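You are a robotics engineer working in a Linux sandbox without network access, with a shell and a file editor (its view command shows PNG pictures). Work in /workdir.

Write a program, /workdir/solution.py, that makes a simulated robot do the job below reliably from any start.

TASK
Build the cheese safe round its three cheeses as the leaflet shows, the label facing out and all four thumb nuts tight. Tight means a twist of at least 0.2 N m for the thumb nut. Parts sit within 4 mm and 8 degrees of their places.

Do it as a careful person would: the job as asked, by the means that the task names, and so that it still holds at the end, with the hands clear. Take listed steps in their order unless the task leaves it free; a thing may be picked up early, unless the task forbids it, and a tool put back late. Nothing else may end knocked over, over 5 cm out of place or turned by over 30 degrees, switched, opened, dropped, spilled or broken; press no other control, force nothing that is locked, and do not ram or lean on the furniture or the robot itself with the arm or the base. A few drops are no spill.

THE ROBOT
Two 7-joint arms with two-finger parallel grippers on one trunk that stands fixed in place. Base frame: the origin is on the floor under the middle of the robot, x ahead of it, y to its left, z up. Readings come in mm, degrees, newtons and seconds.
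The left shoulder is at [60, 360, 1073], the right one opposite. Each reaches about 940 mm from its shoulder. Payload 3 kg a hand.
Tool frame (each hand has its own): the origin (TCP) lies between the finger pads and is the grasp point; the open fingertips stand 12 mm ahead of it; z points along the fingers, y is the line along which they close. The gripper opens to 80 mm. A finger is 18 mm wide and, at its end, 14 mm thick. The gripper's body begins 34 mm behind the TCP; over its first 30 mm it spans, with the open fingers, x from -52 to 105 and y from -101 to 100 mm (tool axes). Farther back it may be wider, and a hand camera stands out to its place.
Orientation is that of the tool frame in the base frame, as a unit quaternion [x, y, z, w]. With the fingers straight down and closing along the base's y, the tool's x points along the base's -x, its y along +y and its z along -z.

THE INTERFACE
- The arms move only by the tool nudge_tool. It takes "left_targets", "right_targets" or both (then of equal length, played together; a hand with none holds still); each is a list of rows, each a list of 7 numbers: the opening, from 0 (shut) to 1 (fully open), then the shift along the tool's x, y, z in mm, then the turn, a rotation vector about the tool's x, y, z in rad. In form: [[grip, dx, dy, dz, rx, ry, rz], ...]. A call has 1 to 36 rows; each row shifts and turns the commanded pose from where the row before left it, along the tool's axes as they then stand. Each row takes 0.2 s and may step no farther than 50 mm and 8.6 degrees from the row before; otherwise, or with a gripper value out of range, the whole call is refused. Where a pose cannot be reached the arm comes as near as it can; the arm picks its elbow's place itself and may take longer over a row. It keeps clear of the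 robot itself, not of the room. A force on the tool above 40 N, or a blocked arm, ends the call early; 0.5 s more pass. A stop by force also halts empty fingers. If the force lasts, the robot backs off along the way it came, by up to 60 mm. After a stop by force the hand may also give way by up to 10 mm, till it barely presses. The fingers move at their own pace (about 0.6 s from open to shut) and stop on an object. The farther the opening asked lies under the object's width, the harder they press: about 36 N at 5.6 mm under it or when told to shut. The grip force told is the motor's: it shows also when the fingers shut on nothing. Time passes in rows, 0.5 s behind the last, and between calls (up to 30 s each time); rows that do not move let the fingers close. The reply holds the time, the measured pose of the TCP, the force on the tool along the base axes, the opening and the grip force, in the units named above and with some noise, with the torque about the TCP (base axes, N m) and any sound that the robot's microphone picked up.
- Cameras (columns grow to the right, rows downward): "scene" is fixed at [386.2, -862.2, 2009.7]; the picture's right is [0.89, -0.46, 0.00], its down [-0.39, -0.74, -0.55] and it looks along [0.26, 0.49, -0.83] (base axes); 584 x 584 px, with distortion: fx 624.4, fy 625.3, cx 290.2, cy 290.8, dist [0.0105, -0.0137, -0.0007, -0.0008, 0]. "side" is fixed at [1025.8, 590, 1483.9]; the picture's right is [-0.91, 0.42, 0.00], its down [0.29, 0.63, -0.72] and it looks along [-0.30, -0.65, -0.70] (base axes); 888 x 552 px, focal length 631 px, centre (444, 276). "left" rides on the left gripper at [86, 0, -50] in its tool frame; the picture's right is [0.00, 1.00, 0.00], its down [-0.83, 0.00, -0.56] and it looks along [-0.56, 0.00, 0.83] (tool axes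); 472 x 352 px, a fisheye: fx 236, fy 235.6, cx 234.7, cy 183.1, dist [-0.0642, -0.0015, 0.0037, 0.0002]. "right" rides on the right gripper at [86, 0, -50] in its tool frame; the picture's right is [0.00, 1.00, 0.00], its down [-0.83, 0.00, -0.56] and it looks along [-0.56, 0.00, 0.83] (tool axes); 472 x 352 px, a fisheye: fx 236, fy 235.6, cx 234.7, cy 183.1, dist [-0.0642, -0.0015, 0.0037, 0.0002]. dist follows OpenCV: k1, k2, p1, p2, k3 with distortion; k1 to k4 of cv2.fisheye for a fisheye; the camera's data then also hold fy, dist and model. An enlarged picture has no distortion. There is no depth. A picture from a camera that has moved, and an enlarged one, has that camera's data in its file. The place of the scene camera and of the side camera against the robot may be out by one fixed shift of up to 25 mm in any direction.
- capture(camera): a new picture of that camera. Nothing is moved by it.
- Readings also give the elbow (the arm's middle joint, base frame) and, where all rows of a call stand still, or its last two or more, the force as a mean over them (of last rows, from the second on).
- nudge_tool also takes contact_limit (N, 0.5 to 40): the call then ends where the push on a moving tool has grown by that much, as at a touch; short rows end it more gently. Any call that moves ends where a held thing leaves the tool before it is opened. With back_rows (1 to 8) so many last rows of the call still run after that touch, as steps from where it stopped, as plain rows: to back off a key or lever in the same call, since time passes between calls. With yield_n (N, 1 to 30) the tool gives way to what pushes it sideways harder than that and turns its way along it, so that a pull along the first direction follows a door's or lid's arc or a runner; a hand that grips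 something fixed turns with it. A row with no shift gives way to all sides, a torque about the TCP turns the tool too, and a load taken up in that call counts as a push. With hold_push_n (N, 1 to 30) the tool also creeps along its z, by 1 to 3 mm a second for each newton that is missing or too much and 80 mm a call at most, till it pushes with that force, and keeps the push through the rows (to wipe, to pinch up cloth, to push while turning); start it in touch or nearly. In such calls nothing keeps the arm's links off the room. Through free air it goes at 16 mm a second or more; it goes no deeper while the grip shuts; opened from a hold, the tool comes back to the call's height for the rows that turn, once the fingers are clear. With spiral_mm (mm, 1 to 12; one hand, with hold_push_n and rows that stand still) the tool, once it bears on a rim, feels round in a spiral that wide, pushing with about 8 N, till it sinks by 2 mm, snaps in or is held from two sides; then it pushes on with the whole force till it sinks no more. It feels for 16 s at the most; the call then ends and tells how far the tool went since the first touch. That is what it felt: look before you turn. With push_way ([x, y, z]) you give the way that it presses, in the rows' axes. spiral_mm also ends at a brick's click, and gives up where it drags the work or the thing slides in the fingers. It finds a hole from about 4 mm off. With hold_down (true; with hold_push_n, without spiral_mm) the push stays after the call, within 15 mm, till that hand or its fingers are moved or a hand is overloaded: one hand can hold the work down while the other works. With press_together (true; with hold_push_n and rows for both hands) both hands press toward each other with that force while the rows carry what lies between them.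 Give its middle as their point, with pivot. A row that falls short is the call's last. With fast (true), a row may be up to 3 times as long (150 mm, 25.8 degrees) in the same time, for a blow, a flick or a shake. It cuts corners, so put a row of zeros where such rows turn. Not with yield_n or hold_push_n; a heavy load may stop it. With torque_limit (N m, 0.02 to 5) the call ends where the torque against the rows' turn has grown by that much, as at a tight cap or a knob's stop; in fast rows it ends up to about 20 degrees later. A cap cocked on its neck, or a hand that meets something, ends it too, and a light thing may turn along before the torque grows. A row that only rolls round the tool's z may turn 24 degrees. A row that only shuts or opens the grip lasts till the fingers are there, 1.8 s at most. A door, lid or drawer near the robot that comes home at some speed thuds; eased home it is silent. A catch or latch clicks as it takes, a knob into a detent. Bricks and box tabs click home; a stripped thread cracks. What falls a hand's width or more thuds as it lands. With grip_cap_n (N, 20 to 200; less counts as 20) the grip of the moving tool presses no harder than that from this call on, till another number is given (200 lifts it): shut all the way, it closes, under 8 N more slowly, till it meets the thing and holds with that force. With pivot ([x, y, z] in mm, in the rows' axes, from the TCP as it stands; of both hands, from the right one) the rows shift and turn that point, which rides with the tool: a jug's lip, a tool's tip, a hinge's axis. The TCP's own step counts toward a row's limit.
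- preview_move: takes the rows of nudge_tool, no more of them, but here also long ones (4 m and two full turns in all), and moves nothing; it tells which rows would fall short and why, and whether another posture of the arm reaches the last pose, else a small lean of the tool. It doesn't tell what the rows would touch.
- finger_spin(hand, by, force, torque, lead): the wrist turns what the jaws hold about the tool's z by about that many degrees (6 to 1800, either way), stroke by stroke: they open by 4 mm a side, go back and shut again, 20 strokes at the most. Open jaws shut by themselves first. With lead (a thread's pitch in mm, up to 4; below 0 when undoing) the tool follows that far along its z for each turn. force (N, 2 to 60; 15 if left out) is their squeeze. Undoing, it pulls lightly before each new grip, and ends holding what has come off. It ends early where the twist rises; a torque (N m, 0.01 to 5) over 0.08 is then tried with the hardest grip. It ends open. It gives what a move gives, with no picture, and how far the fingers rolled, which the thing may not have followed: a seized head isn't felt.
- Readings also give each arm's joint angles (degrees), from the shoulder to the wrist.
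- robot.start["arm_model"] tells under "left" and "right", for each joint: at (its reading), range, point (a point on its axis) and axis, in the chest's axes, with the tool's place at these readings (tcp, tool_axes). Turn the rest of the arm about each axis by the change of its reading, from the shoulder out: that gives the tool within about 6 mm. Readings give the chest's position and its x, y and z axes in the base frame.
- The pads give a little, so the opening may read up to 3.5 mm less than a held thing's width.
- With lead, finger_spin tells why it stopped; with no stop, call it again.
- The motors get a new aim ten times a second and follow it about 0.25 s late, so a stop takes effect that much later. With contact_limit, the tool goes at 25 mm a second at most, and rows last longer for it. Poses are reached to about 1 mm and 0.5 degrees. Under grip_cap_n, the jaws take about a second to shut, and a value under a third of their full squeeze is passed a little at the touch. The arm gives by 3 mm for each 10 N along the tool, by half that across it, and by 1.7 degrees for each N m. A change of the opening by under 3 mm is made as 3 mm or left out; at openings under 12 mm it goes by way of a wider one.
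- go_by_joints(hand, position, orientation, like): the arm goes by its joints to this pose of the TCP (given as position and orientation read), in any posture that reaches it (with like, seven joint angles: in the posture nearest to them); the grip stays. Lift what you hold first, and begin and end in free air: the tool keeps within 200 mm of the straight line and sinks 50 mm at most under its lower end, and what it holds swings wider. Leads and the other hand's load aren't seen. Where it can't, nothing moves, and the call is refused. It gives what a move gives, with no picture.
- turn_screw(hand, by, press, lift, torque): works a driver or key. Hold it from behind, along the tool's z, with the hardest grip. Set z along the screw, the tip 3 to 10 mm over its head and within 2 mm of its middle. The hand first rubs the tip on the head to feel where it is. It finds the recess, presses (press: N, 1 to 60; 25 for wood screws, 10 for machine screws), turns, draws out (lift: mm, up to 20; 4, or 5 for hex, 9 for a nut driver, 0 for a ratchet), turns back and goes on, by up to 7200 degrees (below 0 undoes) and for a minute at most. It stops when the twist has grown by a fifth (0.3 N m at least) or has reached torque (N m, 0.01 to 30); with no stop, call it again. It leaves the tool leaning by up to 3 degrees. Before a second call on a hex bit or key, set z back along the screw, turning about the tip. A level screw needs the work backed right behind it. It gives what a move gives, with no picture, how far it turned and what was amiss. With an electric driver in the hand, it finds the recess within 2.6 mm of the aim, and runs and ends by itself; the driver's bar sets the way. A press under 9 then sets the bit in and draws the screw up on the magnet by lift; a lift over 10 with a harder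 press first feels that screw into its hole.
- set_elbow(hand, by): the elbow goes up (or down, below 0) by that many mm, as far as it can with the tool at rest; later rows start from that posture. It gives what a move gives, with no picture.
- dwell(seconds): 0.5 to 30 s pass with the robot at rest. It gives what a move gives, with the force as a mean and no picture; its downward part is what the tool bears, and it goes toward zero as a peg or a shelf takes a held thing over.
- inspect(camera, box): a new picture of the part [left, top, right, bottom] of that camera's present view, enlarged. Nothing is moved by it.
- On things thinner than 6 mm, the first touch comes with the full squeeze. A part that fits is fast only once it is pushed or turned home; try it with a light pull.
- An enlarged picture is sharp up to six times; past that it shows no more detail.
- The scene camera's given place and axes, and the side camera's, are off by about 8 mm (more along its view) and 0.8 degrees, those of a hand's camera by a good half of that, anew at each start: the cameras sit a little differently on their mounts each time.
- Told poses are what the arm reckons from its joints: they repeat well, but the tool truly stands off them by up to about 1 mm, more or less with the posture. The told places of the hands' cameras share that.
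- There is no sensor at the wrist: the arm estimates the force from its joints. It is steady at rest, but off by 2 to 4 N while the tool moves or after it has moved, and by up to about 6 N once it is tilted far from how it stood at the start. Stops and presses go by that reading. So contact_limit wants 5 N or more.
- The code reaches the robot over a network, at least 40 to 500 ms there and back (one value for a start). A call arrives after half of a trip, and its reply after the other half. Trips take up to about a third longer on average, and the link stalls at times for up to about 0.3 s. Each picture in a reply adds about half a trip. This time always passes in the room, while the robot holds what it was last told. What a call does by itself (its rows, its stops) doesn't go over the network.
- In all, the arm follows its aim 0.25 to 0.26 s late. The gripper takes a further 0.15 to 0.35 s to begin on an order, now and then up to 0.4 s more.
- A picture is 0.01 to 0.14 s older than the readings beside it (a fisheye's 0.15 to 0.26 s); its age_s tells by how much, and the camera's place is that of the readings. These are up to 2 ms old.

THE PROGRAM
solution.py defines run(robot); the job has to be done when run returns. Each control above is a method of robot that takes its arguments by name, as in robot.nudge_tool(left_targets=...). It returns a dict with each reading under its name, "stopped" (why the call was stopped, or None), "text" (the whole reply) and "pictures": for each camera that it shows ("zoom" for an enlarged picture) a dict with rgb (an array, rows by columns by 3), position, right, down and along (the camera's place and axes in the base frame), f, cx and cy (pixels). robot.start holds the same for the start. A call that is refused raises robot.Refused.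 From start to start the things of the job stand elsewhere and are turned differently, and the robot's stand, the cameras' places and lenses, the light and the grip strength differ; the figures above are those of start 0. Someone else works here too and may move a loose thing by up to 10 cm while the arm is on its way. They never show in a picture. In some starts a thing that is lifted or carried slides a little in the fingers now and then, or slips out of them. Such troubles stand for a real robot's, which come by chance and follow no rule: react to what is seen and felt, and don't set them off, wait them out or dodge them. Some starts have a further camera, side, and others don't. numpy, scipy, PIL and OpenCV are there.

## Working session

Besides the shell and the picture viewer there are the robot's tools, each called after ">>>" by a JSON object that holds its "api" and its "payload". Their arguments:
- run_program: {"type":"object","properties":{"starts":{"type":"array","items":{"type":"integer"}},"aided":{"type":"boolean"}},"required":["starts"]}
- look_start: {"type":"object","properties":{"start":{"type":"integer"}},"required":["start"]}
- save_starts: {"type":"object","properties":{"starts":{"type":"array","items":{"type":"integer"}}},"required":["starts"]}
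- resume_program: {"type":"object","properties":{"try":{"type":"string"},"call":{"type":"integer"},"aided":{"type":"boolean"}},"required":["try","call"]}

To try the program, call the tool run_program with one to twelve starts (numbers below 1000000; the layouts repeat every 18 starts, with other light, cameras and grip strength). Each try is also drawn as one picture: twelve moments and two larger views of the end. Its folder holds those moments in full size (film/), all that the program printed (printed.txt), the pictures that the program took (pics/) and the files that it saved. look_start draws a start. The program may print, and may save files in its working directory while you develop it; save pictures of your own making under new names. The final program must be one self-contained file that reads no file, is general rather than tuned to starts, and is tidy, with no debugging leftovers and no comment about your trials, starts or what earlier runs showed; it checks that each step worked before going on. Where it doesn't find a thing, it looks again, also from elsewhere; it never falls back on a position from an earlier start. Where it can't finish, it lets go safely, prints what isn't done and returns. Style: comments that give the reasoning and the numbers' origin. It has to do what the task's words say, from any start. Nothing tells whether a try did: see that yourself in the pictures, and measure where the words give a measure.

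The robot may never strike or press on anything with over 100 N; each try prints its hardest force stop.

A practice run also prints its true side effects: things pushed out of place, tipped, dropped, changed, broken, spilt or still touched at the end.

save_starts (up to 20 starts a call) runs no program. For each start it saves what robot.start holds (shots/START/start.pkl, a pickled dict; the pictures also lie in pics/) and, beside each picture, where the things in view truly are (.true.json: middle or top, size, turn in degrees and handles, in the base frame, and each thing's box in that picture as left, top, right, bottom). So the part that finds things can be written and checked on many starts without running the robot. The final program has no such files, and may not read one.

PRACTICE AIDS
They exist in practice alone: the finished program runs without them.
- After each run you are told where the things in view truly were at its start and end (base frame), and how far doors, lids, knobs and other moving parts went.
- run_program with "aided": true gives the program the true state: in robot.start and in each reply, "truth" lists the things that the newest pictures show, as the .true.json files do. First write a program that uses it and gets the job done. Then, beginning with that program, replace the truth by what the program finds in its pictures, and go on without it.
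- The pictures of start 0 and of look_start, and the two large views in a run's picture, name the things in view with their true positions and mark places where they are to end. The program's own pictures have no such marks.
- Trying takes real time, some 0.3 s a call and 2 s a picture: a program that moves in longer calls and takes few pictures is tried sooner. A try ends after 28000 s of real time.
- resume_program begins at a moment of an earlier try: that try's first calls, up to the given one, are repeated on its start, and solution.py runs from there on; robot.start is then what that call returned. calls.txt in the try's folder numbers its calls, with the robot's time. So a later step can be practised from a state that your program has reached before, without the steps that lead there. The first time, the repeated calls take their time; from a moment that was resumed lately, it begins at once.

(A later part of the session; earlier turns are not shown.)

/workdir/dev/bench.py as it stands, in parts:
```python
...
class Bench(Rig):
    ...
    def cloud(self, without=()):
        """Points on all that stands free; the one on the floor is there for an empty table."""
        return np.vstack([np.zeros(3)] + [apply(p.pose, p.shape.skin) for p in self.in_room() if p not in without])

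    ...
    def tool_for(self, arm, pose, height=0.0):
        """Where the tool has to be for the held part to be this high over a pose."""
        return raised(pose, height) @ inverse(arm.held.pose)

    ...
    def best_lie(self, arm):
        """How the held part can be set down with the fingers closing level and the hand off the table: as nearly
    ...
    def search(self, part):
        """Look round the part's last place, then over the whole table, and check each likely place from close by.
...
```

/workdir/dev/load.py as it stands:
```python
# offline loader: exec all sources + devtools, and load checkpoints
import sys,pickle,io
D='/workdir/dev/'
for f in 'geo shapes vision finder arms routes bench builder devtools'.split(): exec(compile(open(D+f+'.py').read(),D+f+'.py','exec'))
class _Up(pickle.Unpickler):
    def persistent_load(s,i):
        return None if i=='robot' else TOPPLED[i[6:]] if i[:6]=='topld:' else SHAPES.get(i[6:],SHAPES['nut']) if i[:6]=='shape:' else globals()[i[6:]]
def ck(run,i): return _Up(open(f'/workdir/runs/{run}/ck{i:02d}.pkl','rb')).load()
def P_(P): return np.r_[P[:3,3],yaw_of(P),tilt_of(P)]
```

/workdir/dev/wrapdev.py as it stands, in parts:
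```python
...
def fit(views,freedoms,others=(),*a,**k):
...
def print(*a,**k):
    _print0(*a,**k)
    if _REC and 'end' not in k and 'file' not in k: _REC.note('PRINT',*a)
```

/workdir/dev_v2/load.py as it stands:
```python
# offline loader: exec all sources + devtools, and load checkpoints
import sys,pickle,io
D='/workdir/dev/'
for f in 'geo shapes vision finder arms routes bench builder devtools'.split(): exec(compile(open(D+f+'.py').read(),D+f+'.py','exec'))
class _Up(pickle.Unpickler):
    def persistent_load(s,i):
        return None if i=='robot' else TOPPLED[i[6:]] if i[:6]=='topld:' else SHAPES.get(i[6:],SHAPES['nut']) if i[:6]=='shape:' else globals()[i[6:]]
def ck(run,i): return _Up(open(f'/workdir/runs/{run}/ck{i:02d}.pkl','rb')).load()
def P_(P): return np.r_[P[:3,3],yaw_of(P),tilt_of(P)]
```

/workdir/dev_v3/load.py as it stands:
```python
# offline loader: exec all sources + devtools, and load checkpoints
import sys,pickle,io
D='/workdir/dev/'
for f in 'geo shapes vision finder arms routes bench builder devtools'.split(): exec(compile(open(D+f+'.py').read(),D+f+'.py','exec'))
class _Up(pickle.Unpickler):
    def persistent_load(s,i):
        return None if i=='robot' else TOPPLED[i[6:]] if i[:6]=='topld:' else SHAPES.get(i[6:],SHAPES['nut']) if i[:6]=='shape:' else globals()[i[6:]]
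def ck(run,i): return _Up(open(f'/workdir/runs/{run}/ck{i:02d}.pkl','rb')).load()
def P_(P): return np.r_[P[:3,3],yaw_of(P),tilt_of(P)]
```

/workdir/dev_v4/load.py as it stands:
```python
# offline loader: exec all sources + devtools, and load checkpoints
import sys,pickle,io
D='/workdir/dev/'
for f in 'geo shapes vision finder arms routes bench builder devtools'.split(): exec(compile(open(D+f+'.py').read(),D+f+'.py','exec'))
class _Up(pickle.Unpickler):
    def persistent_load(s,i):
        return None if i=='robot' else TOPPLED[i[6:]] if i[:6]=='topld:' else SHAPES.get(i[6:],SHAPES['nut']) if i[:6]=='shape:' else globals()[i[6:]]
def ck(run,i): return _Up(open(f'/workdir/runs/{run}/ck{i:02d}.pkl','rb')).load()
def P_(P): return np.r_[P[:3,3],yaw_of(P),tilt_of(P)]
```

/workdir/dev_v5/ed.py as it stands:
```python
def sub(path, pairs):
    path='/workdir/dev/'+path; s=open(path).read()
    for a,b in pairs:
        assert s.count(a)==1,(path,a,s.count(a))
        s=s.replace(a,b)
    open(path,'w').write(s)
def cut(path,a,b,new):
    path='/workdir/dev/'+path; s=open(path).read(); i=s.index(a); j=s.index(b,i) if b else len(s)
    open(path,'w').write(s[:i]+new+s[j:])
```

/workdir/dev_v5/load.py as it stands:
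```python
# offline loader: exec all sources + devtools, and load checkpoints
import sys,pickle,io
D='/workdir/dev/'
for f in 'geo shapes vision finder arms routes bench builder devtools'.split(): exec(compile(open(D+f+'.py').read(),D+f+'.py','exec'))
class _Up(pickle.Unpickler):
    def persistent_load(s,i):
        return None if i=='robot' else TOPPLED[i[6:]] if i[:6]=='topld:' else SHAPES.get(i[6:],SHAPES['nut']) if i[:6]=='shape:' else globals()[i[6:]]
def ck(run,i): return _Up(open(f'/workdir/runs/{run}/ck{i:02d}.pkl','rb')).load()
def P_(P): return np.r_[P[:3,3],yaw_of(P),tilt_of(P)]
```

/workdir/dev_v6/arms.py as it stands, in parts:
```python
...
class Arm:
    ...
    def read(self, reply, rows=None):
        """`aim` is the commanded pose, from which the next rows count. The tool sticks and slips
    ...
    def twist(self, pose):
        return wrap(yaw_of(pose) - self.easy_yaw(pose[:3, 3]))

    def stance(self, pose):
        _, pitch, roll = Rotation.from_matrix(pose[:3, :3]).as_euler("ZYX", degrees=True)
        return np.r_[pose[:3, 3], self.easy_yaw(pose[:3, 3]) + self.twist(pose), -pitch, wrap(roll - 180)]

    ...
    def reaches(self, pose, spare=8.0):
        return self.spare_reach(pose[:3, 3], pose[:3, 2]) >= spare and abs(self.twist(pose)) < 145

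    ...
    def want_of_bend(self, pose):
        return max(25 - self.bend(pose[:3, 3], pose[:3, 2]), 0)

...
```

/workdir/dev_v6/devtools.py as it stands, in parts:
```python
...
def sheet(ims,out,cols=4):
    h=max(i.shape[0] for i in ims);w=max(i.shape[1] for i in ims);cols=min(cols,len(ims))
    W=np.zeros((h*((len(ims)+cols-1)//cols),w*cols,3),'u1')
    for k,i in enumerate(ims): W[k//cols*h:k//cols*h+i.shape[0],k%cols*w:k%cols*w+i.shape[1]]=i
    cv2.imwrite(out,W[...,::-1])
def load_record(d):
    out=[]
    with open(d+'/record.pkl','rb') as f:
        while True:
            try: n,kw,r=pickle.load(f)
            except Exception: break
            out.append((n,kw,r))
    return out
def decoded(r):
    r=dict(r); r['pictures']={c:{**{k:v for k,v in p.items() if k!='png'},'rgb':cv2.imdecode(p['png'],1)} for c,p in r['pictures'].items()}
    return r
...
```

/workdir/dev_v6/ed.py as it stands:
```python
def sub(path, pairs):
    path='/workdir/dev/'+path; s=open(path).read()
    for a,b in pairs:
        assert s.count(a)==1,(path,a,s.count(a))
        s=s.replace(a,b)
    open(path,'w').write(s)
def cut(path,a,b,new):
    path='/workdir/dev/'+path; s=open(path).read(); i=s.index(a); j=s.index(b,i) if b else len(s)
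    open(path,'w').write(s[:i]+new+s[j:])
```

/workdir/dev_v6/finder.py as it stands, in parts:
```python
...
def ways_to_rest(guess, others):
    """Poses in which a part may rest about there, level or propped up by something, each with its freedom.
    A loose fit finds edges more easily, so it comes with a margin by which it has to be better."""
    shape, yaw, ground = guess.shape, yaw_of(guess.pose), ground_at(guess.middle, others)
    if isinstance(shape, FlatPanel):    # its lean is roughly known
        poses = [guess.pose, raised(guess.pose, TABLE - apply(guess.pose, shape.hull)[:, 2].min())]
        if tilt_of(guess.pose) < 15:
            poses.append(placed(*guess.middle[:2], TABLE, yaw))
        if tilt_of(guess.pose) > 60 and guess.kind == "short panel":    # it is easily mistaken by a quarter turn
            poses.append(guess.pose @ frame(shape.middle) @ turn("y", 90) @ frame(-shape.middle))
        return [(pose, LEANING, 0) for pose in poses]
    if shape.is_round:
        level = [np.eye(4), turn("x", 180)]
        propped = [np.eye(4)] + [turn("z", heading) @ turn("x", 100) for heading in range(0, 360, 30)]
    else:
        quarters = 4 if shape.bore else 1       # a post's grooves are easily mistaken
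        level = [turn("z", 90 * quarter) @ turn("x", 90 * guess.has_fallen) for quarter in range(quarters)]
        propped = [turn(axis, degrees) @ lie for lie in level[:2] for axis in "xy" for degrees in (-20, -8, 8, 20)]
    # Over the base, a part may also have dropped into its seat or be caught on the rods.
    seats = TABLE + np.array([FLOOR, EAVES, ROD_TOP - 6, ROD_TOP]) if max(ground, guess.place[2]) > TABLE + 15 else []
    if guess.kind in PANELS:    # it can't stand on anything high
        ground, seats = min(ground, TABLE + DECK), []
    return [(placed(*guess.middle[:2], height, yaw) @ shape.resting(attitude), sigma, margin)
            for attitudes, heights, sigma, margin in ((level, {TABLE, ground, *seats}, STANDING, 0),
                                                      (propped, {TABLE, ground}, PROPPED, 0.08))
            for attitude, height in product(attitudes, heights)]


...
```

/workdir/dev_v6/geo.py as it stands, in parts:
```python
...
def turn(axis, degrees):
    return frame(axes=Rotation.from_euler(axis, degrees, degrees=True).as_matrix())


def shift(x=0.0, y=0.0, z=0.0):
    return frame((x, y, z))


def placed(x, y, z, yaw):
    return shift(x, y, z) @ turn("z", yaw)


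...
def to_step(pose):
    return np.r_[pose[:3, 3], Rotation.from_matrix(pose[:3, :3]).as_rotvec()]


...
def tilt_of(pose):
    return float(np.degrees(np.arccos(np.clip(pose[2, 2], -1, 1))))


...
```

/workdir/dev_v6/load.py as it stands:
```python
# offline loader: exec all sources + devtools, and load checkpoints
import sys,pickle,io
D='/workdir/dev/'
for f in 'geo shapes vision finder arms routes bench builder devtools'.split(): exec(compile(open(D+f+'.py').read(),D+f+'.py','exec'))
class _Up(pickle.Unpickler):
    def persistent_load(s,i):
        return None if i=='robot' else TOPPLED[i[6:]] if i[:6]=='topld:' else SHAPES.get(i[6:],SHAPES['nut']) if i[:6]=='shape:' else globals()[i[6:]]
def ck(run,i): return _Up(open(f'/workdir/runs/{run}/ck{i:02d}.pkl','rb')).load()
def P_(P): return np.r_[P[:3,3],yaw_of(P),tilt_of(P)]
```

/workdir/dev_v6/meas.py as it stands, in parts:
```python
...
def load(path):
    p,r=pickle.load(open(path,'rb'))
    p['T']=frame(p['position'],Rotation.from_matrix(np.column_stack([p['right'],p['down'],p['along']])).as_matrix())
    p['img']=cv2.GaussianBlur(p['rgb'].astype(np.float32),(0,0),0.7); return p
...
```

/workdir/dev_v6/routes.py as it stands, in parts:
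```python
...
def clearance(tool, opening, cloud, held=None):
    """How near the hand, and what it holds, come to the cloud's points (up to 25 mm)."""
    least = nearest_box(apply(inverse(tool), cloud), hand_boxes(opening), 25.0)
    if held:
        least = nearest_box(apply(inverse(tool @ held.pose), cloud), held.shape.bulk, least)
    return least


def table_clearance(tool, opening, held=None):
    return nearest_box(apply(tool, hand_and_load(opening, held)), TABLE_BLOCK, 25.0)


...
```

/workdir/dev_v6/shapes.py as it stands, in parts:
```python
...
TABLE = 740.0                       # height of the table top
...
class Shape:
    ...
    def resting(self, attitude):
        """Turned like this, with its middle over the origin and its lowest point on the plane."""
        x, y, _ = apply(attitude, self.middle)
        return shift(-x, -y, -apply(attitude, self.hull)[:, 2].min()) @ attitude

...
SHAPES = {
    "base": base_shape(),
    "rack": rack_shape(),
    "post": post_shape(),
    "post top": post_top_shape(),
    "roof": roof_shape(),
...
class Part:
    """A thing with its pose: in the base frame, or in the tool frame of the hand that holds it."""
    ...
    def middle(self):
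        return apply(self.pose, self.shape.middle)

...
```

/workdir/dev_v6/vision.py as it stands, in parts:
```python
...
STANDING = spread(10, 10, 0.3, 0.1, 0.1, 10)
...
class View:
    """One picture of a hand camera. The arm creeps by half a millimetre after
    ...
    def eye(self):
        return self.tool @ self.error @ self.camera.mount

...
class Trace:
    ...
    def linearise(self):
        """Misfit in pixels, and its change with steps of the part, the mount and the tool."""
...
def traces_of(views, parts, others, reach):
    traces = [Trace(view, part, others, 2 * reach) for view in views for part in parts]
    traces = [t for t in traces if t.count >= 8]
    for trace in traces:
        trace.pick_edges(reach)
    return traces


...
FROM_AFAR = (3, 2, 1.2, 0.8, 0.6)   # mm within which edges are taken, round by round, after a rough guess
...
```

View /tmp/w.png

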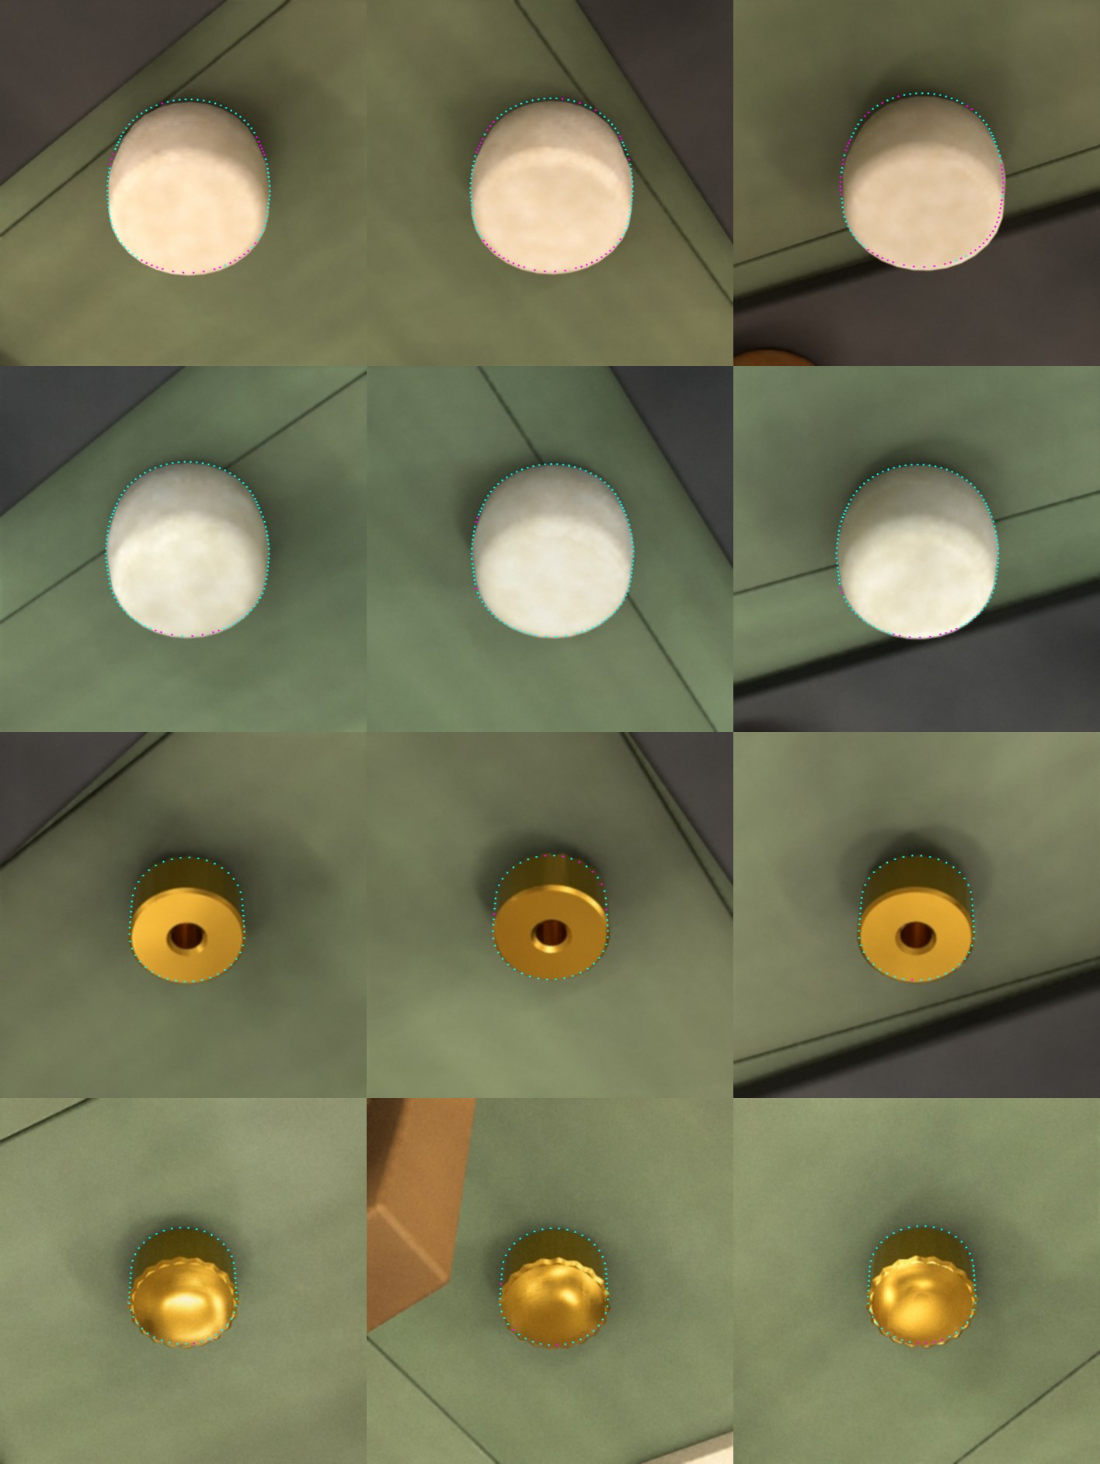

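```bash
cd /workdir; cat > /tmp/fl2.py <<'E'
exec(open('/workdir/dev/load.py').read())
import re,glob,os
class _Up2(_Up):
    def persistent_load(s,i):
        try: return _Up.persistent_load(s,i)
        except KeyError: return Part
data=[]
for f in sorted(glob.glob('/workdir/runs/01[6-9]*/log.txt')+glob.glob('/workdir/runs/02*/log.txt')):
    d=os.path.dirname(f); T=open(f).read()
    hits=[(int(m[1]),m[2],np.array(m[4].split(),float),3,'drop tilt '+m[6]) for m in re.finditer(r'\[(\d+) \d+\]   make_out close (\w+ cheese) sup (\S+) middle \[(.*?)\] yaw (\S+) tilt (\S+)',T)][:4]
    for k in('goat','washed'):
        m=re.search(r'===== \d %s cheese\n(?:.*\n)*?\[(\d+) \d+\]   fit (%s cheese)  sup \S+ d \[.*?\] at \[(.*?)\]'%(k,k),T)
        if m: hits.append((int(m[1]),m[2],np.array(m[3].split(),float)[:3]+[0,0,SHAPES[m[2]].middle[2]],1,'slate'))
    if not hits: continue
    cks=sorted(glob.glob(d+'/ck*.pkl'))
    b=_Up2(open(cks[-1],'rb')).load()
    cams={a.name:a.camera for a in b.arms}
    rec=load_record(d)
    for n,kind,mid,cnt,what in hits:
        idx=[i for i in range(n+1) if rec[i][0]=='inspect'][-cnt:]
        V=[]
        for i in idx:
            last=next(rec[j][2] for j in range(i,-1,-1) if isinstance(rec[j][2],dict) and 'left_position' in rec[j][2])
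            h=rec[i][1]['camera']; V.append(View(list(decoded(rec[i][2])['pictures'].values())[0],cams[h],last[h+'_gripper_width']))
        data.append((os.path.basename(d),n,kind,mid,what,V))
pickle.dump(data,open('/tmp/cheese.pkl','wb')); print(len(data))
E
python3 /tmp/fl2.py; cat > /tmp/fl3.py <<'E'
exec(open('/workdir/dev/load.py').read())
data=pickle.load(open('/tmp/cheese.pkl','rb'))
def resid(V,p):
    T=traces_of(V,[p],[],1.2); r=np.concatenate([t.linearise()[0]/t.scale for t in T]); w=np.concatenate([t.weight for t in T])
    return np.sqrt((w*np.minimum(r**2,1)).sum()/w.sum())
for name,n,kind,mid,what,V in sorted(data,key=lambda d:(d[2],d[4])):
    if kind=='ashed cheese' or what.split()[-1] not in('slate','0','180'): continue
    out=[]
    for att in (np.eye(4),turn('x',180)):
        p=Part(kind,placed(*mid[:2],TABLE+8*(what=='slate'),0)@SHAPES[kind].resting(att))
        s=fit(V,{p:STANDING},[],8,FROM_AFAR)[p]; out+=[s,resid(V,p)]
    print(name,n,kind,what,'up %.3f %.3f  flipped %.3f %.3f'%tuple(out),' diff %.3f %.3f'%(out[0]-out[2],out[3]-out[1]))
E
python3 /tmp/fl3.py
```

```text
134
016_start18 83 goat cheese drop tilt 0 up 0.994 0.228  flipped 0.869 0.307  diff 0.125 0.080
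016_start18 105 goat cheese drop tilt 0 up 0.986 0.257  flipped 0.857 0.338  diff 0.129 0.082
016_start25 82 goat cheese drop tilt 0 up 0.962 0.232  flipped 0.808 0.306  diff 0.153 0.075
018_start44 95 goat cheese drop tilt 0 up 0.989 0.218  flipped 0.876 0.290  diff 0.113 0.072
018_start44 110 goat cheese drop tilt 0 up 1.000 0.195  flipped 0.858 0.283  diff 0.142 0.088
018_start45 113 goat cheese drop tilt 0 up 0.997 0.200  flipped 1.000 0.157  diff -0.003 -0.044
020_start35 119 goat cheese drop tilt 0 up 1.000 0.199  flipped 0.831 0.300  diff 0.169 0.101
021_start55 107 goat cheese drop tilt 0 up 0.997 0.201  flipped 0.830 0.297  diff 0.167 0.097
016_start18 63 goat cheese slate up 1.000 0.170  flipped 0.762 0.359  diff 0.238 0.189
016_start20 101 goat cheese slate up 0.950 0.213  flipped 0.873 0.302  diff 0.077 0.089
016_start24 64 goat cheese slate up 1.000 0.165  flipped 0.765 0.350  diff 0.235 0.185
016_start25 62 goat cheese slate up 1.000 0.166  flipped 0.820 0.315  diff 0.180 0.148
017_start26 73 goat cheese slate up 1.000 0.183  flipped 0.771 0.360  diff 0.229 0.176
017_start27 62 goat cheese slate up 1.000 0.172  flipped 0.810 0.333  diff 0.190 0.161
017_start29 61 goat cheese slate up 1.000 0.170  flipped 0.800 0.338  diff 0.200 0.167
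017_start30 72 goat cheese slate up 1.000 0.171  flipped 0.761 0.365  diff 0.239 0.194
017_start31 70 goat cheese slate up 1.000 0.166  flipped 0.790 0.354  diff 0.210 0.187
017_start32 87 goat cheese slate up 1.000 0.165  flipped 0.761 0.341  diff 0.239 0.176
017_start33 94 goat cheese slate up 1.000 0.165  flipped 0.823 0.323  diff 0.177 0.159
018_start38 63 goat cheese slate up 1.000 0.159  flipped 0.788 0.334  diff 0.212 0.176
018_start39 71 goat cheese slate up 1.000 0.160  flipped 0.799 0.327  diff 0.201 0.167
018_start40 67 goat cheese slate up 1.000 0.201  flipped 0.753 0.406  diff 0.247 0.205
018_start41 90 goat cheese slate up 1.000 0.171  flipped 0.810 0.314  diff 0.190 0.144
018_start42 139 goat cheese slate up 0.960 0.213  flipped 0.881 0.306  diff 0.078 0.093
018_start43 62 goat cheese slate up 1.000 0.186  flipped 0.755 0.379  diff 0.245 0.193
018_start44 74 goat cheese slate up 1.000 0.170  flipped 0.808 0.331  diff 0.192 0.161
018_start45 90 goat cheese slate up 0.980 0.186  flipped 0.820 0.310  diff 0.160 0.124
018_start46 86 goat cheese slate up 1.000 0.168  flipped 0.780 0.334  diff 0.220 0.165
018_start47 105 goat cheese slate up 1.000 0.215  flipped 0.776 0.423  diff 0.224 0.209
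018_start48 74 goat cheese slate up 1.000 0.187  flipped 0.796 0.410  diff 0.204 0.223
019_start29 61 goat cheese slate up 1.000 0.173  flipped 0.752 0.366  diff 0.248 0.193
019_start30 74 goat cheese slate up 1.000 0.168  flipped 0.764 0.362  diff 0.236 0.194
019_start38 63 goat cheese slate up 1.000 0.165  flipped 0.773 0.360  diff 0.227 0.195
019_start39 70 goat cheese slate up 1.000 0.159  flipped 0.781 0.342  diff 0.219 0.183
019_start40 85 goat cheese slate up 1.000 0.219  flipped 0.769 0.408  diff 0.231 0.189
019_start41 90 goat cheese slate up 1.000 0.167  flipped 0.830 0.312  diff 0.170 0.146
019_start42 64 goat cheese slate up 1.000 0.174  flipped 0.812 0.317  diff 0.188 0.142
019_start43 62 goat cheese slate up 1.000 0.171  flipped 0.760 0.350  diff 0.240 0.179
019_start44 73 goat cheese slate up 1.000 0.164  flipped 0.803 0.317  diff 0.197 0.153
019_start49 70 goat cheese slate up 1.000 0.165  flipped 0.792 0.337  diff 0.208 0.172
019_start50 85 goat cheese slate up 1.000 0.170  flipped 0.775 0.362  diff 0.225 0.192
019_start51 93 goat cheese slate up 1.000 0.174  flipped 0.737 0.383  diff 0.263 0.209
020_start30 72 goat cheese slate up 1.000 0.161  flipped 0.778 0.346  diff 0.222 0.184
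020_start31 71 goat cheese slate up 1.000 0.158  flipped 0.796 0.325  diff 0.204 0.167
020_start33 80 goat cheese slate up 1.000 0.167  flipped 0.816 0.313  diff 0.184 0.145
020_start35 99 goat cheese slate up 1.000 0.182  flipped 0.760 0.375  diff 0.240 0.193
020_start38 64 goat cheese slate up 1.000 0.168  flipped 0.819 0.320  diff 0.181 0.152
020_start40 63 goat cheese slate up 1.000 0.205  flipped 0.759 0.407  diff 0.241 0.202
020_start43 63 goat cheese slate up 1.000 0.176  flipped 0.765 0.357  diff 0.235 0.181
020_start44 74 goat cheese slate up 1.000 0.171  flipped 0.825 0.321  diff 0.175 0.150
020_start49 93 goat cheese slate up 1.000 0.190  flipped 0.766 0.369  diff 0.234 0.179
020_start51 71 goat cheese slate up 1.000 0.204  flipped 0.765 0.400  diff 0.235 0.195
020_start52 79 goat cheese slate up 0.980 0.195  flipped 0.830 0.307  diff 0.150 0.112
021_start33 72 goat cheese slate up 0.990 0.183  flipped 0.827 0.307  diff 0.163 0.124
021_start34 67 goat cheese slate up 1.000 0.170  flipped 0.762 0.350  diff 0.238 0.180
021_start35 94 goat cheese slate up 1.000 0.170  flipped 0.760 0.359  diff 0.240 0.190
021_start43 64 goat cheese slate up 1.000 0.169  flipped 0.794 0.321  diff 0.206 0.152
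021_start50 65 goat cheese slate up 1.000 0.166  flipped 0.802 0.345  diff 0.198 0.178
021_start52 64 goat cheese slate up 1.000 0.165  flipped 0.770 0.341  diff 0.230 0.176
021_start53 72 goat cheese slate up 1.000 0.164  flipped 0.775 0.340  diff 0.225 0.176
021_start54 79 goat cheese slate up 1.000 0.177  flipped 0.810 0.318  diff 0.190 0.140
021_start55 87 goat cheese slate up 0.980 0.195  flipped 0.848 0.308  diff 0.131 0.113
021_start56 87 goat cheese slate up 1.000 0.178  flipped 0.795 0.374  diff 0.205 0.196
021_start57 71 goat cheese slate up 1.000 0.174  flipped 0.760 0.347  diff 0.240 0.173
021_start58 63 goat cheese slate up 1.000 0.178  flipped 0.762 0.359  diff 0.238 0.181
017_start32 210 washed cheese drop tilt 0 up 0.915 0.393  flipped 0.873 0.435  diff 0.042 0.042
018_start45 270 washed cheese drop tilt 0 up 0.991 0.275  flipped 0.952 0.317  diff 0.039 0.042
016_start18 160 washed cheese drop tilt 180 up 0.958 0.311  flipped 0.991 0.315  diff -0.033 0.004
017_start30 120 washed cheese drop tilt 180 up 0.977 0.269  flipped 1.000 0.274  diff -0.023 0.005
017_start30 148 washed cheese drop tilt 180 up 0.985 0.259  flipped 1.000 0.263  diff -0.015 0.004
017_start30 165 washed cheese drop tilt 180 up 0.982 0.267  flipped 0.997 0.267  diff -0.015 -0.000
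017_start30 193 washed cheese drop tilt 180 up 0.976 0.283  flipped 1.000 0.281  diff -0.024 -0.003
017_start32 138 washed cheese drop tilt 180 up 0.936 0.350  flipped 0.988 0.350  diff -0.051 -0.001
017_start32 182 washed cheese drop tilt 180 up 0.910 0.387  flipped 0.896 0.411  diff 0.015 0.024
016_start18 140 washed cheese slate up 1.000 0.246  flipped 0.894 0.373  diff 0.106 0.127
016_start20 132 washed cheese slate up 1.000 0.147  flipped 1.000 0.135  diff 0.000 -0.011
016_start24 95 washed cheese slate up 1.000 0.155  flipped 1.000 0.189  diff 0.000 0.034
016_start25 117 washed cheese slate up 1.000 0.156  flipped 1.000 0.119  diff 0.000 -0.037
017_start26 107 washed cheese slate up 1.000 0.162  flipped 0.990 0.195  diff 0.010 0.032
017_start27 96 washed cheese slate up 1.000 0.156  flipped 1.000 0.122  diff 0.000 -0.033
017_start29 98 washed cheese slate up 1.000 0.152  flipped 1.000 0.191  diff 0.000 0.039
017_start30 100 washed cheese slate up 1.000 0.173  flipped 0.990 0.193  diff 0.010 0.020
017_start31 101 washed cheese slate up 1.000 0.164  flipped 1.000 0.207  diff 0.000 0.043
017_start32 118 washed cheese slate up 1.000 0.161  flipped 1.000 0.160  diff 0.000 -0.001
017_start33 148 washed cheese slate up 1.000 0.153  flipped 1.000 0.135  diff 0.000 -0.018
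018_start38 94 washed cheese slate up 1.000 0.150  flipped 1.000 0.150  diff 0.000 0.000
018_start39 99 washed cheese slate up 1.000 0.154  flipped 1.000 0.123  diff 0.000 -0.031
018_start40 127 washed cheese slate up 1.000 0.198  flipped 0.913 0.277  diff 0.087 0.080
018_start41 124 washed cheese slate up 1.000 0.144  flipped 1.000 0.144  diff 0.000 -0.000
018_start42 170 washed cheese slate up 1.000 0.156  flipped 1.000 0.116  diff 0.000 -0.040
018_start43 93 washed cheese slate up 1.000 0.161  flipped 1.000 0.172  diff 0.000 0.011
018_start45 245 washed cheese slate up 1.000 0.165  flipped 1.000 0.140  diff 0.000 -0.026
018_start46 120 washed cheese slate up 1.000 0.156  flipped 1.000 0.174  diff 0.000 0.018
018_start47 136 washed cheese slate up 1.000 0.224  flipped 0.922 0.321  diff 0.078 0.097
018_start48 105 washed cheese slate up 1.000 0.184  flipped 0.961 0.218  diff 0.039 0.034
019_start29 95 washed cheese slate up 1.000 0.171  flipped 0.990 0.239  diff 0.010 0.068
019_start30 102 washed cheese slate up 1.000 0.167  flipped 1.000 0.218  diff 0.000 0.051
019_start38 94 washed cheese slate up 1.000 0.153  flipped 1.000 0.179  diff 0.000 0.026
019_start39 98 washed cheese slate up 1.000 0.163  flipped 0.971 0.223  diff 0.029 0.060
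019_start40 119 washed cheese slate up 0.991 0.262  flipped 0.903 0.378  diff 0.088 0.116
019_start41 127 washed cheese slate up 1.000 0.153  flipped 1.000 0.113  diff 0.000 -0.040
019_start42 98 washed cheese slate up 1.000 0.151  flipped 1.000 0.125  diff 0.000 -0.027
019_start43 93 washed cheese slate up 1.000 0.162  flipped 1.000 0.171  diff 0.000 0.009
019_start44 116 washed cheese slate up 1.000 0.149  flipped 1.000 0.143  diff 0.000 -0.006
019_start49 104 washed cheese slate up 1.000 0.148  flipped 1.000 0.212  diff 0.000 0.064
019_start50 116 washed cheese slate up 1.000 0.151  flipped 1.000 0.133  diff 0.000 -0.018
019_start51 121 washed cheese slate up 0.981 0.357  flipped 0.867 0.493  diff 0.114 0.137
020_start30 103 washed cheese slate up 1.000 0.203  flipped 0.990 0.289  diff 0.010 0.086
020_start31 102 washed cheese slate up 1.000 0.161  flipped 1.000 0.192  diff 0.000 0.031
020_start33 114 washed cheese slate up 1.000 0.162  flipped 1.000 0.118  diff 0.000 -0.044
020_start35 155 washed cheese slate up 1.000 0.169  flipped 1.000 0.214  diff 0.000 0.046
020_start38 98 washed cheese slate up 1.000 0.149  flipped 1.000 0.148  diff 0.000 -0.002
020_start40 91 washed cheese slate up 0.954 0.252  flipped 0.923 0.335  diff 0.031 0.082
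020_start43 97 washed cheese slate up 1.000 0.163  flipped 1.000 0.182  diff 0.000 0.019
020_start44 105 washed cheese slate up 1.000 0.148  flipped 1.000 0.158  diff 0.000 0.011
020_start49 127 washed cheese slate up 1.000 0.156  flipped 0.990 0.222  diff 0.010 0.066
020_start51 102 washed cheese slate up 1.000 0.155  flipped 1.000 0.177  diff 0.000 0.022
020_start52 110 washed cheese slate up 1.000 0.221  flipped 0.874 0.317  diff 0.126 0.096
021_start33 120 washed cheese slate up 1.000 0.145  flipped 1.000 0.137  diff 0.000 -0.008
021_start34 95 washed cheese slate up 1.000 0.166  flipped 0.990 0.186  diff 0.010 0.021
021_start35 125 washed cheese slate up 1.000 0.166  flipped 1.000 0.228  diff 0.000 0.062
021_start43 95 washed cheese slate up 1.000 0.166  flipped 1.000 0.168  diff 0.000 0.001
021_start50 96 washed cheese slate up 1.000 0.152  flipped 1.000 0.170  diff 0.000 0.018
021_start52 92 washed cheese slate up 1.000 0.254  flipped 0.849 0.412  diff 0.151 0.158
021_start53 106 washed cheese slate up 1.000 0.151  flipped 1.000 0.145  diff 0.000 -0.006
021_start54 113 washed cheese slate up 1.000 0.145  flipped 1.000 0.138  diff 0.000 -0.007
021_start55 149 washed cheese slate up 1.000 0.166  flipped 1.000 0.147  diff 0.000 -0.019
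021_start56 118 washed cheese slate up 1.000 0.153  flipped 1.000 0.184  diff 0.000 0.031
021_start57 102 washed cheese slate up 1.000 0.161  flipped 1.000 0.125  diff 0.000 -0.036
021_start58 91 washed cheese slate up 1.000 0.179  flipped 1.000 0.290  diff 0.000 0.110
```

```bash
cd /workdir; cat > /tmp/fl4.py <<'E'
exec(open('/workdir/dev/load.py').read())
def pics(run,n,cnt):
    rec=load_record('/workdir/runs/'+run); idx=[i for i in range(n+1) if rec[i][0]=='inspect'][-cnt:]
    return [list(decoded(rec[i][2])['pictures'].values())[0]['rgb'] for i in idx]
def crop(im):
    m=((im[...,0].astype(int)-im[...,2]>70)).astype('u1'); n,l,st,c=cv2.connectedComponentsWithStats(m); k=1+st[1:,4].argmax(); x,y,w,h=st[k,:4]; s=max(w,h)*0.58
    M=np.array([[190/s,0,190-(x+w/2)*190/s],[0,190/s,190-(y+h/2)*190/s]]); return cv2.warpAffine(im,M,(380,380),flags=cv2.INTER_CUBIC)
rows=[pics('016_start18',140,1)+pics('016_start18',160,3),pics('016_start18',184,1)+pics('016_start18',208,3),pics('017_start32',118,1)+pics('017_start32',138,3),pics('017_start32',182,1)+pics('017_start32',210,3)]
sheet([crop(i) for r in rows for i in r],'/tmp/w.png',4)
E
python3 /tmp/fl4.py; dev/lg 017_start32 7 8 150 | grep -v "play" | head -40
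```

```text
[116 172] ===== 7 washed cheese
[118 176] fit washed cheese sup 1.00 d [-0.74 -0.96 -0.13 -0. 0.01 0. ] at [ 641.52 -134.77 747.95 -90.28 0.01]
[123 183] stopped nudge_tool stopped in row 7 (right hand): the held thing left the tool; the commanded pose is now the measured one
[123 183] PRINT Starting the step again: stopped in row 7 (right hand): the held thing left the tool; the commanded pose is now the measured one.
[132 196] make_out wide washed cheese sup 0.98 middle [ 725.41 -144.99 757.71] yaw 12 tilt 180 up [ 0. 0. -1.]
[138 210] make_out close washed cheese sup 0.99 middle [ 725.94 -144.91 758.35] yaw -1 tilt 180 up [ 0. -0. -1.]
[144 225] fit washed cheese sup 0.64 d [-1.83 1.6 0.08 -0. 0. -6.46] at [ 727.51 -146.76 776.26 95.8 179.99]
[163 238] hold washed cheese sup 1.00 d(tool) [-0.58 0.68 2.15 -0.02 -0.14 -0. ] at [ 10.41 0.68 -6.47 151.07 40.49 62.9 ]
[176 261] make_out wide washed cheese sup 0.94 middle [ 770.51 -151.01 757.92] yaw 13 tilt 0 up [0. 0. 1.]
[182 274] make_out close washed cheese sup 0.89 middle [ 771.06 -150.23 757.99] yaw 27 tilt 180 up [ 0. 0. -1.]
[185 284] fit washed cheese sup 0.91 d [ 0.8 -1.95 0.07 -0. -0. -2.54] at [ 768.95 -150.28 775.92 116.13 179.99]
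[193 291] hold washed cheese sup 1.00 d(tool) [-1.27 0.71 1.68 -0. -0.06 0. ] at [ 12.39 0.71 -4.48 -32.6 121.66 -16.95]
[204 305] make_out wide washed cheese sup 0.96 middle [ 771.79 -149.98 757.89] yaw 12 tilt 0 up [0. 0. 1.]
[210 317] make_out close washed cheese sup 0.92 middle [ 771.14 -149.35 758.13] yaw 27 tilt 0 up [0. 0. 1.]
[212 323] fit washed cheese sup 1.00 d [ 0.46 0.73 -0.17 -0. -0.01 -0. ] at [ 770.28 -149.31 739.96 119.96 0.01]
[219 338] hold washed cheese sup 1.00 d(tool) [-0.62 0.66 -0.2 -0.01 -0.17 -0. ] at [ -3.17 0.66 14.84 0.05 0.01 180.01]
[220 338] fit base sup 0.91 d [ 1.19 0.6 0.08 -0.01 0.06 0.02] at [ 673.35 -463.26 740.08 -93.91 0.06]
[225 343] fit washed cheese sup 0.99 d [-0.69 0.27 -0.05 0. -0. 0. ] at [ 670.12 -514.46 764.83 -93.91 0. ]
```

View /tmp/w.png

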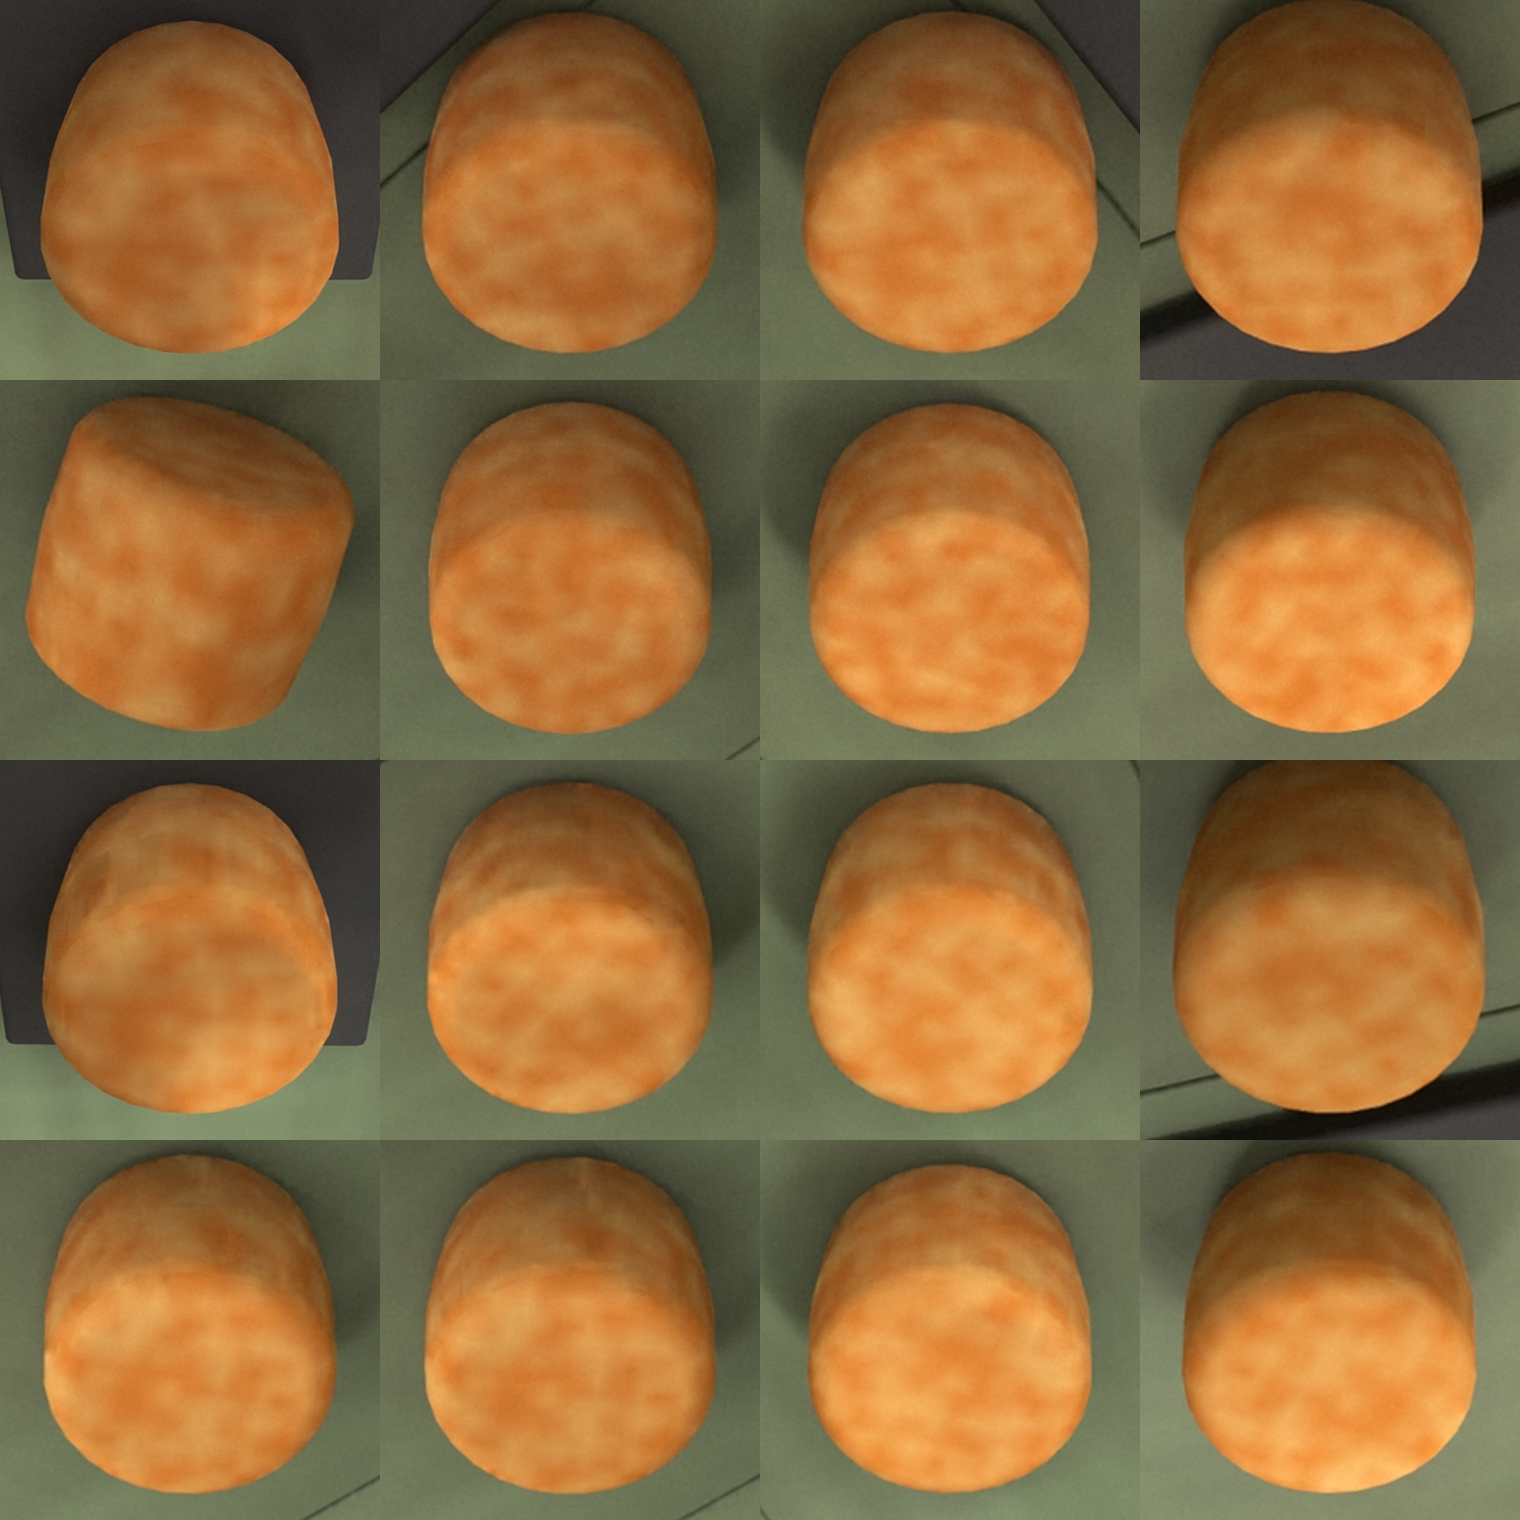

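```bash
cd /workdir; cat > /tmp/e1.py <<'E'
exec(open('/workdir/dev/ed.py').read())
sub('finder.py',[('''        level = [np.eye(4), turn("x", 180)]
        propped = [np.eye(4)] + [turn("z", heading)''','''        level = [np.eye(4)] + [turn("x", 180)] * (guess.kind != "washed cheese")    # which looks alike either way up
        propped = [np.eye(4)] + [turn("z", heading)''')])
E
python3 /tmp/e1.py; cat > /tmp/dbg.py <<'E'
exec(open('/workdir/dev/load.py').read())
for s in (4,11):
    b=_Up(open(f'/tmp/fake_start{s}/end.pkl','rb')).load()
    arm=[a for a in b.arms if a.held][0]
    print(arm.name,arm.stance(arm.pose),'grip',to_step(arm.grip.pose),arm.grip.drawback,arm.grip.width, 'home',P_(arm.held.home))
    lie=b.best_lie(arm); print('lie tilt',tilt_of(lie),'tool',arm.stance(b.tool_for(arm,shift(700,0,TABLE)@lie)))
    tool=b.tool_for(arm,shift(700,-200,TABLE)@lie,9)
    for yaw in range(0,360,30):
        tool=b.tool_for(arm,placed(700,-200,TABLE,yaw)@lie,9)
        print(yaw,arm.stance(tool).round(),arm.reaches(tool,12),round(arm.twist(tool)),round(arm.want_of_bend(tool)),table_clearance(tool,arm.grip.opening),clearance(tool,80,b.cloud()))
E
python3 /tmp/dbg.py
```

```text
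right [ 731.63 -176.77  773.22  343.6   -25.      0.  ] grip [ 0.33 -1.22 12.28 -0.29 -0.37 -1.29] 55.0 44.8 home [ 655. -180.  748.  -90.    0.]
lie tilt 97.00000000000001 tool [697.21   0.   764.16 360.    58.     0.  ]
0 [ 697. -200.  773.  360.   58.    0.] True 121 65 10.256199588755862 -12.554250087880803
30 [ 698. -201.  773.  390.   58.    0.] False 151 64 10.256199588755862 -32.15280236966589
60 [ 699. -202.  773.   60.   58.   -0.] False -179 41 10.256199588755862 -53.27961091217412
90 [ 700. -203.  773.   90.   58.    0.] False -149 7 10.256199588755862 -27.927461469129412
120 [ 701. -202.  773.  120.   58.    0.] True -119 0 10.256199588755862 -26.99011993132501
150 [ 702. -201.  773.  150.   58.    0.] False -89 0 10.256199588755862 0.934841818690515
180 [ 703. -200.  773.  180.   58.    0.] False -59 0 10.256199588755862 12.417137877028468
210 [ 702. -199.  773.  210.   58.    0.] False -29 0 10.256199588755862 3.795943578389597
240 [ 701. -198.  773.  240.   58.   -0.] False 1 0 10.256199588755862 -10.804719454332258
270 [ 700. -197.  773.  270.   58.    0.] True 31 0 10.256199588755862 -30.245819339768786
300 [ 699. -198.  773.  300.   58.    0.] True 61 9 10.256199588755862 -13.68855477947045
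330 [ 698. -199.  773.  330.   58.    0.] True 91 43 10.256199588755862 -10.858833187503137
right [ 750.88 -227.18  773.22  104.38  -25.      0.  ] grip [ 0.33  1.22 12.28  0.29 -0.37  1.29] 55.0 44.8 home [ 621. -176.  748.  -90.    0.]
lie tilt 97.0 tool [697.21   0.   764.16 360.    58.     0.  ]
0 [ 697. -200.  773.  360.   58.    0.] True 121 65 10.256199588755862 -15.682886814456197
30 [ 698. -201.  773.  390.   58.    0.] False 151 64 10.256199588755862 -29.90240546487226
60 [ 699. -202.  773.   60.   58.    0.] False -179 41 10.256199588755862 -42.46278008426816
90 [ 700. -203.  773.   90.   58.    0.] False -149 7 10.256199588755862 -16.050934308064257
120 [ 701. -202.  773.  120.   58.    0.] True -119 0 10.256199588755862 -17.25446248345031
150 [ 702. -201.  773.  150.   58.    0.] False -89 0 10.256199588755862 -9.944627674179713
180 [ 703. -200.  773.  180.   58.    0.] False -59 0 10.256199588755862 12.577879055680276
210 [ 702. -199.  773.  210.   58.    0.] False -29 0 10.256199588755862 17.06485117913655
240 [ 701. -198.  773.  240.   58.   -0.] False 1 0 10.256199588755862 -5.415858587529215
270 [ 700. -197.  773.  270.   58.    0.] True 31 0 10.256199588755862 -3.2807390676964587
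300 [ 699. -198.  773.  300.   58.    0.] True 61 9 10.256199588755862 -7.073468434458164
330 [ 698. -199.  773.  330.   58.    0.] True 91 43 10.256199588755862 -11.866836021412894
```

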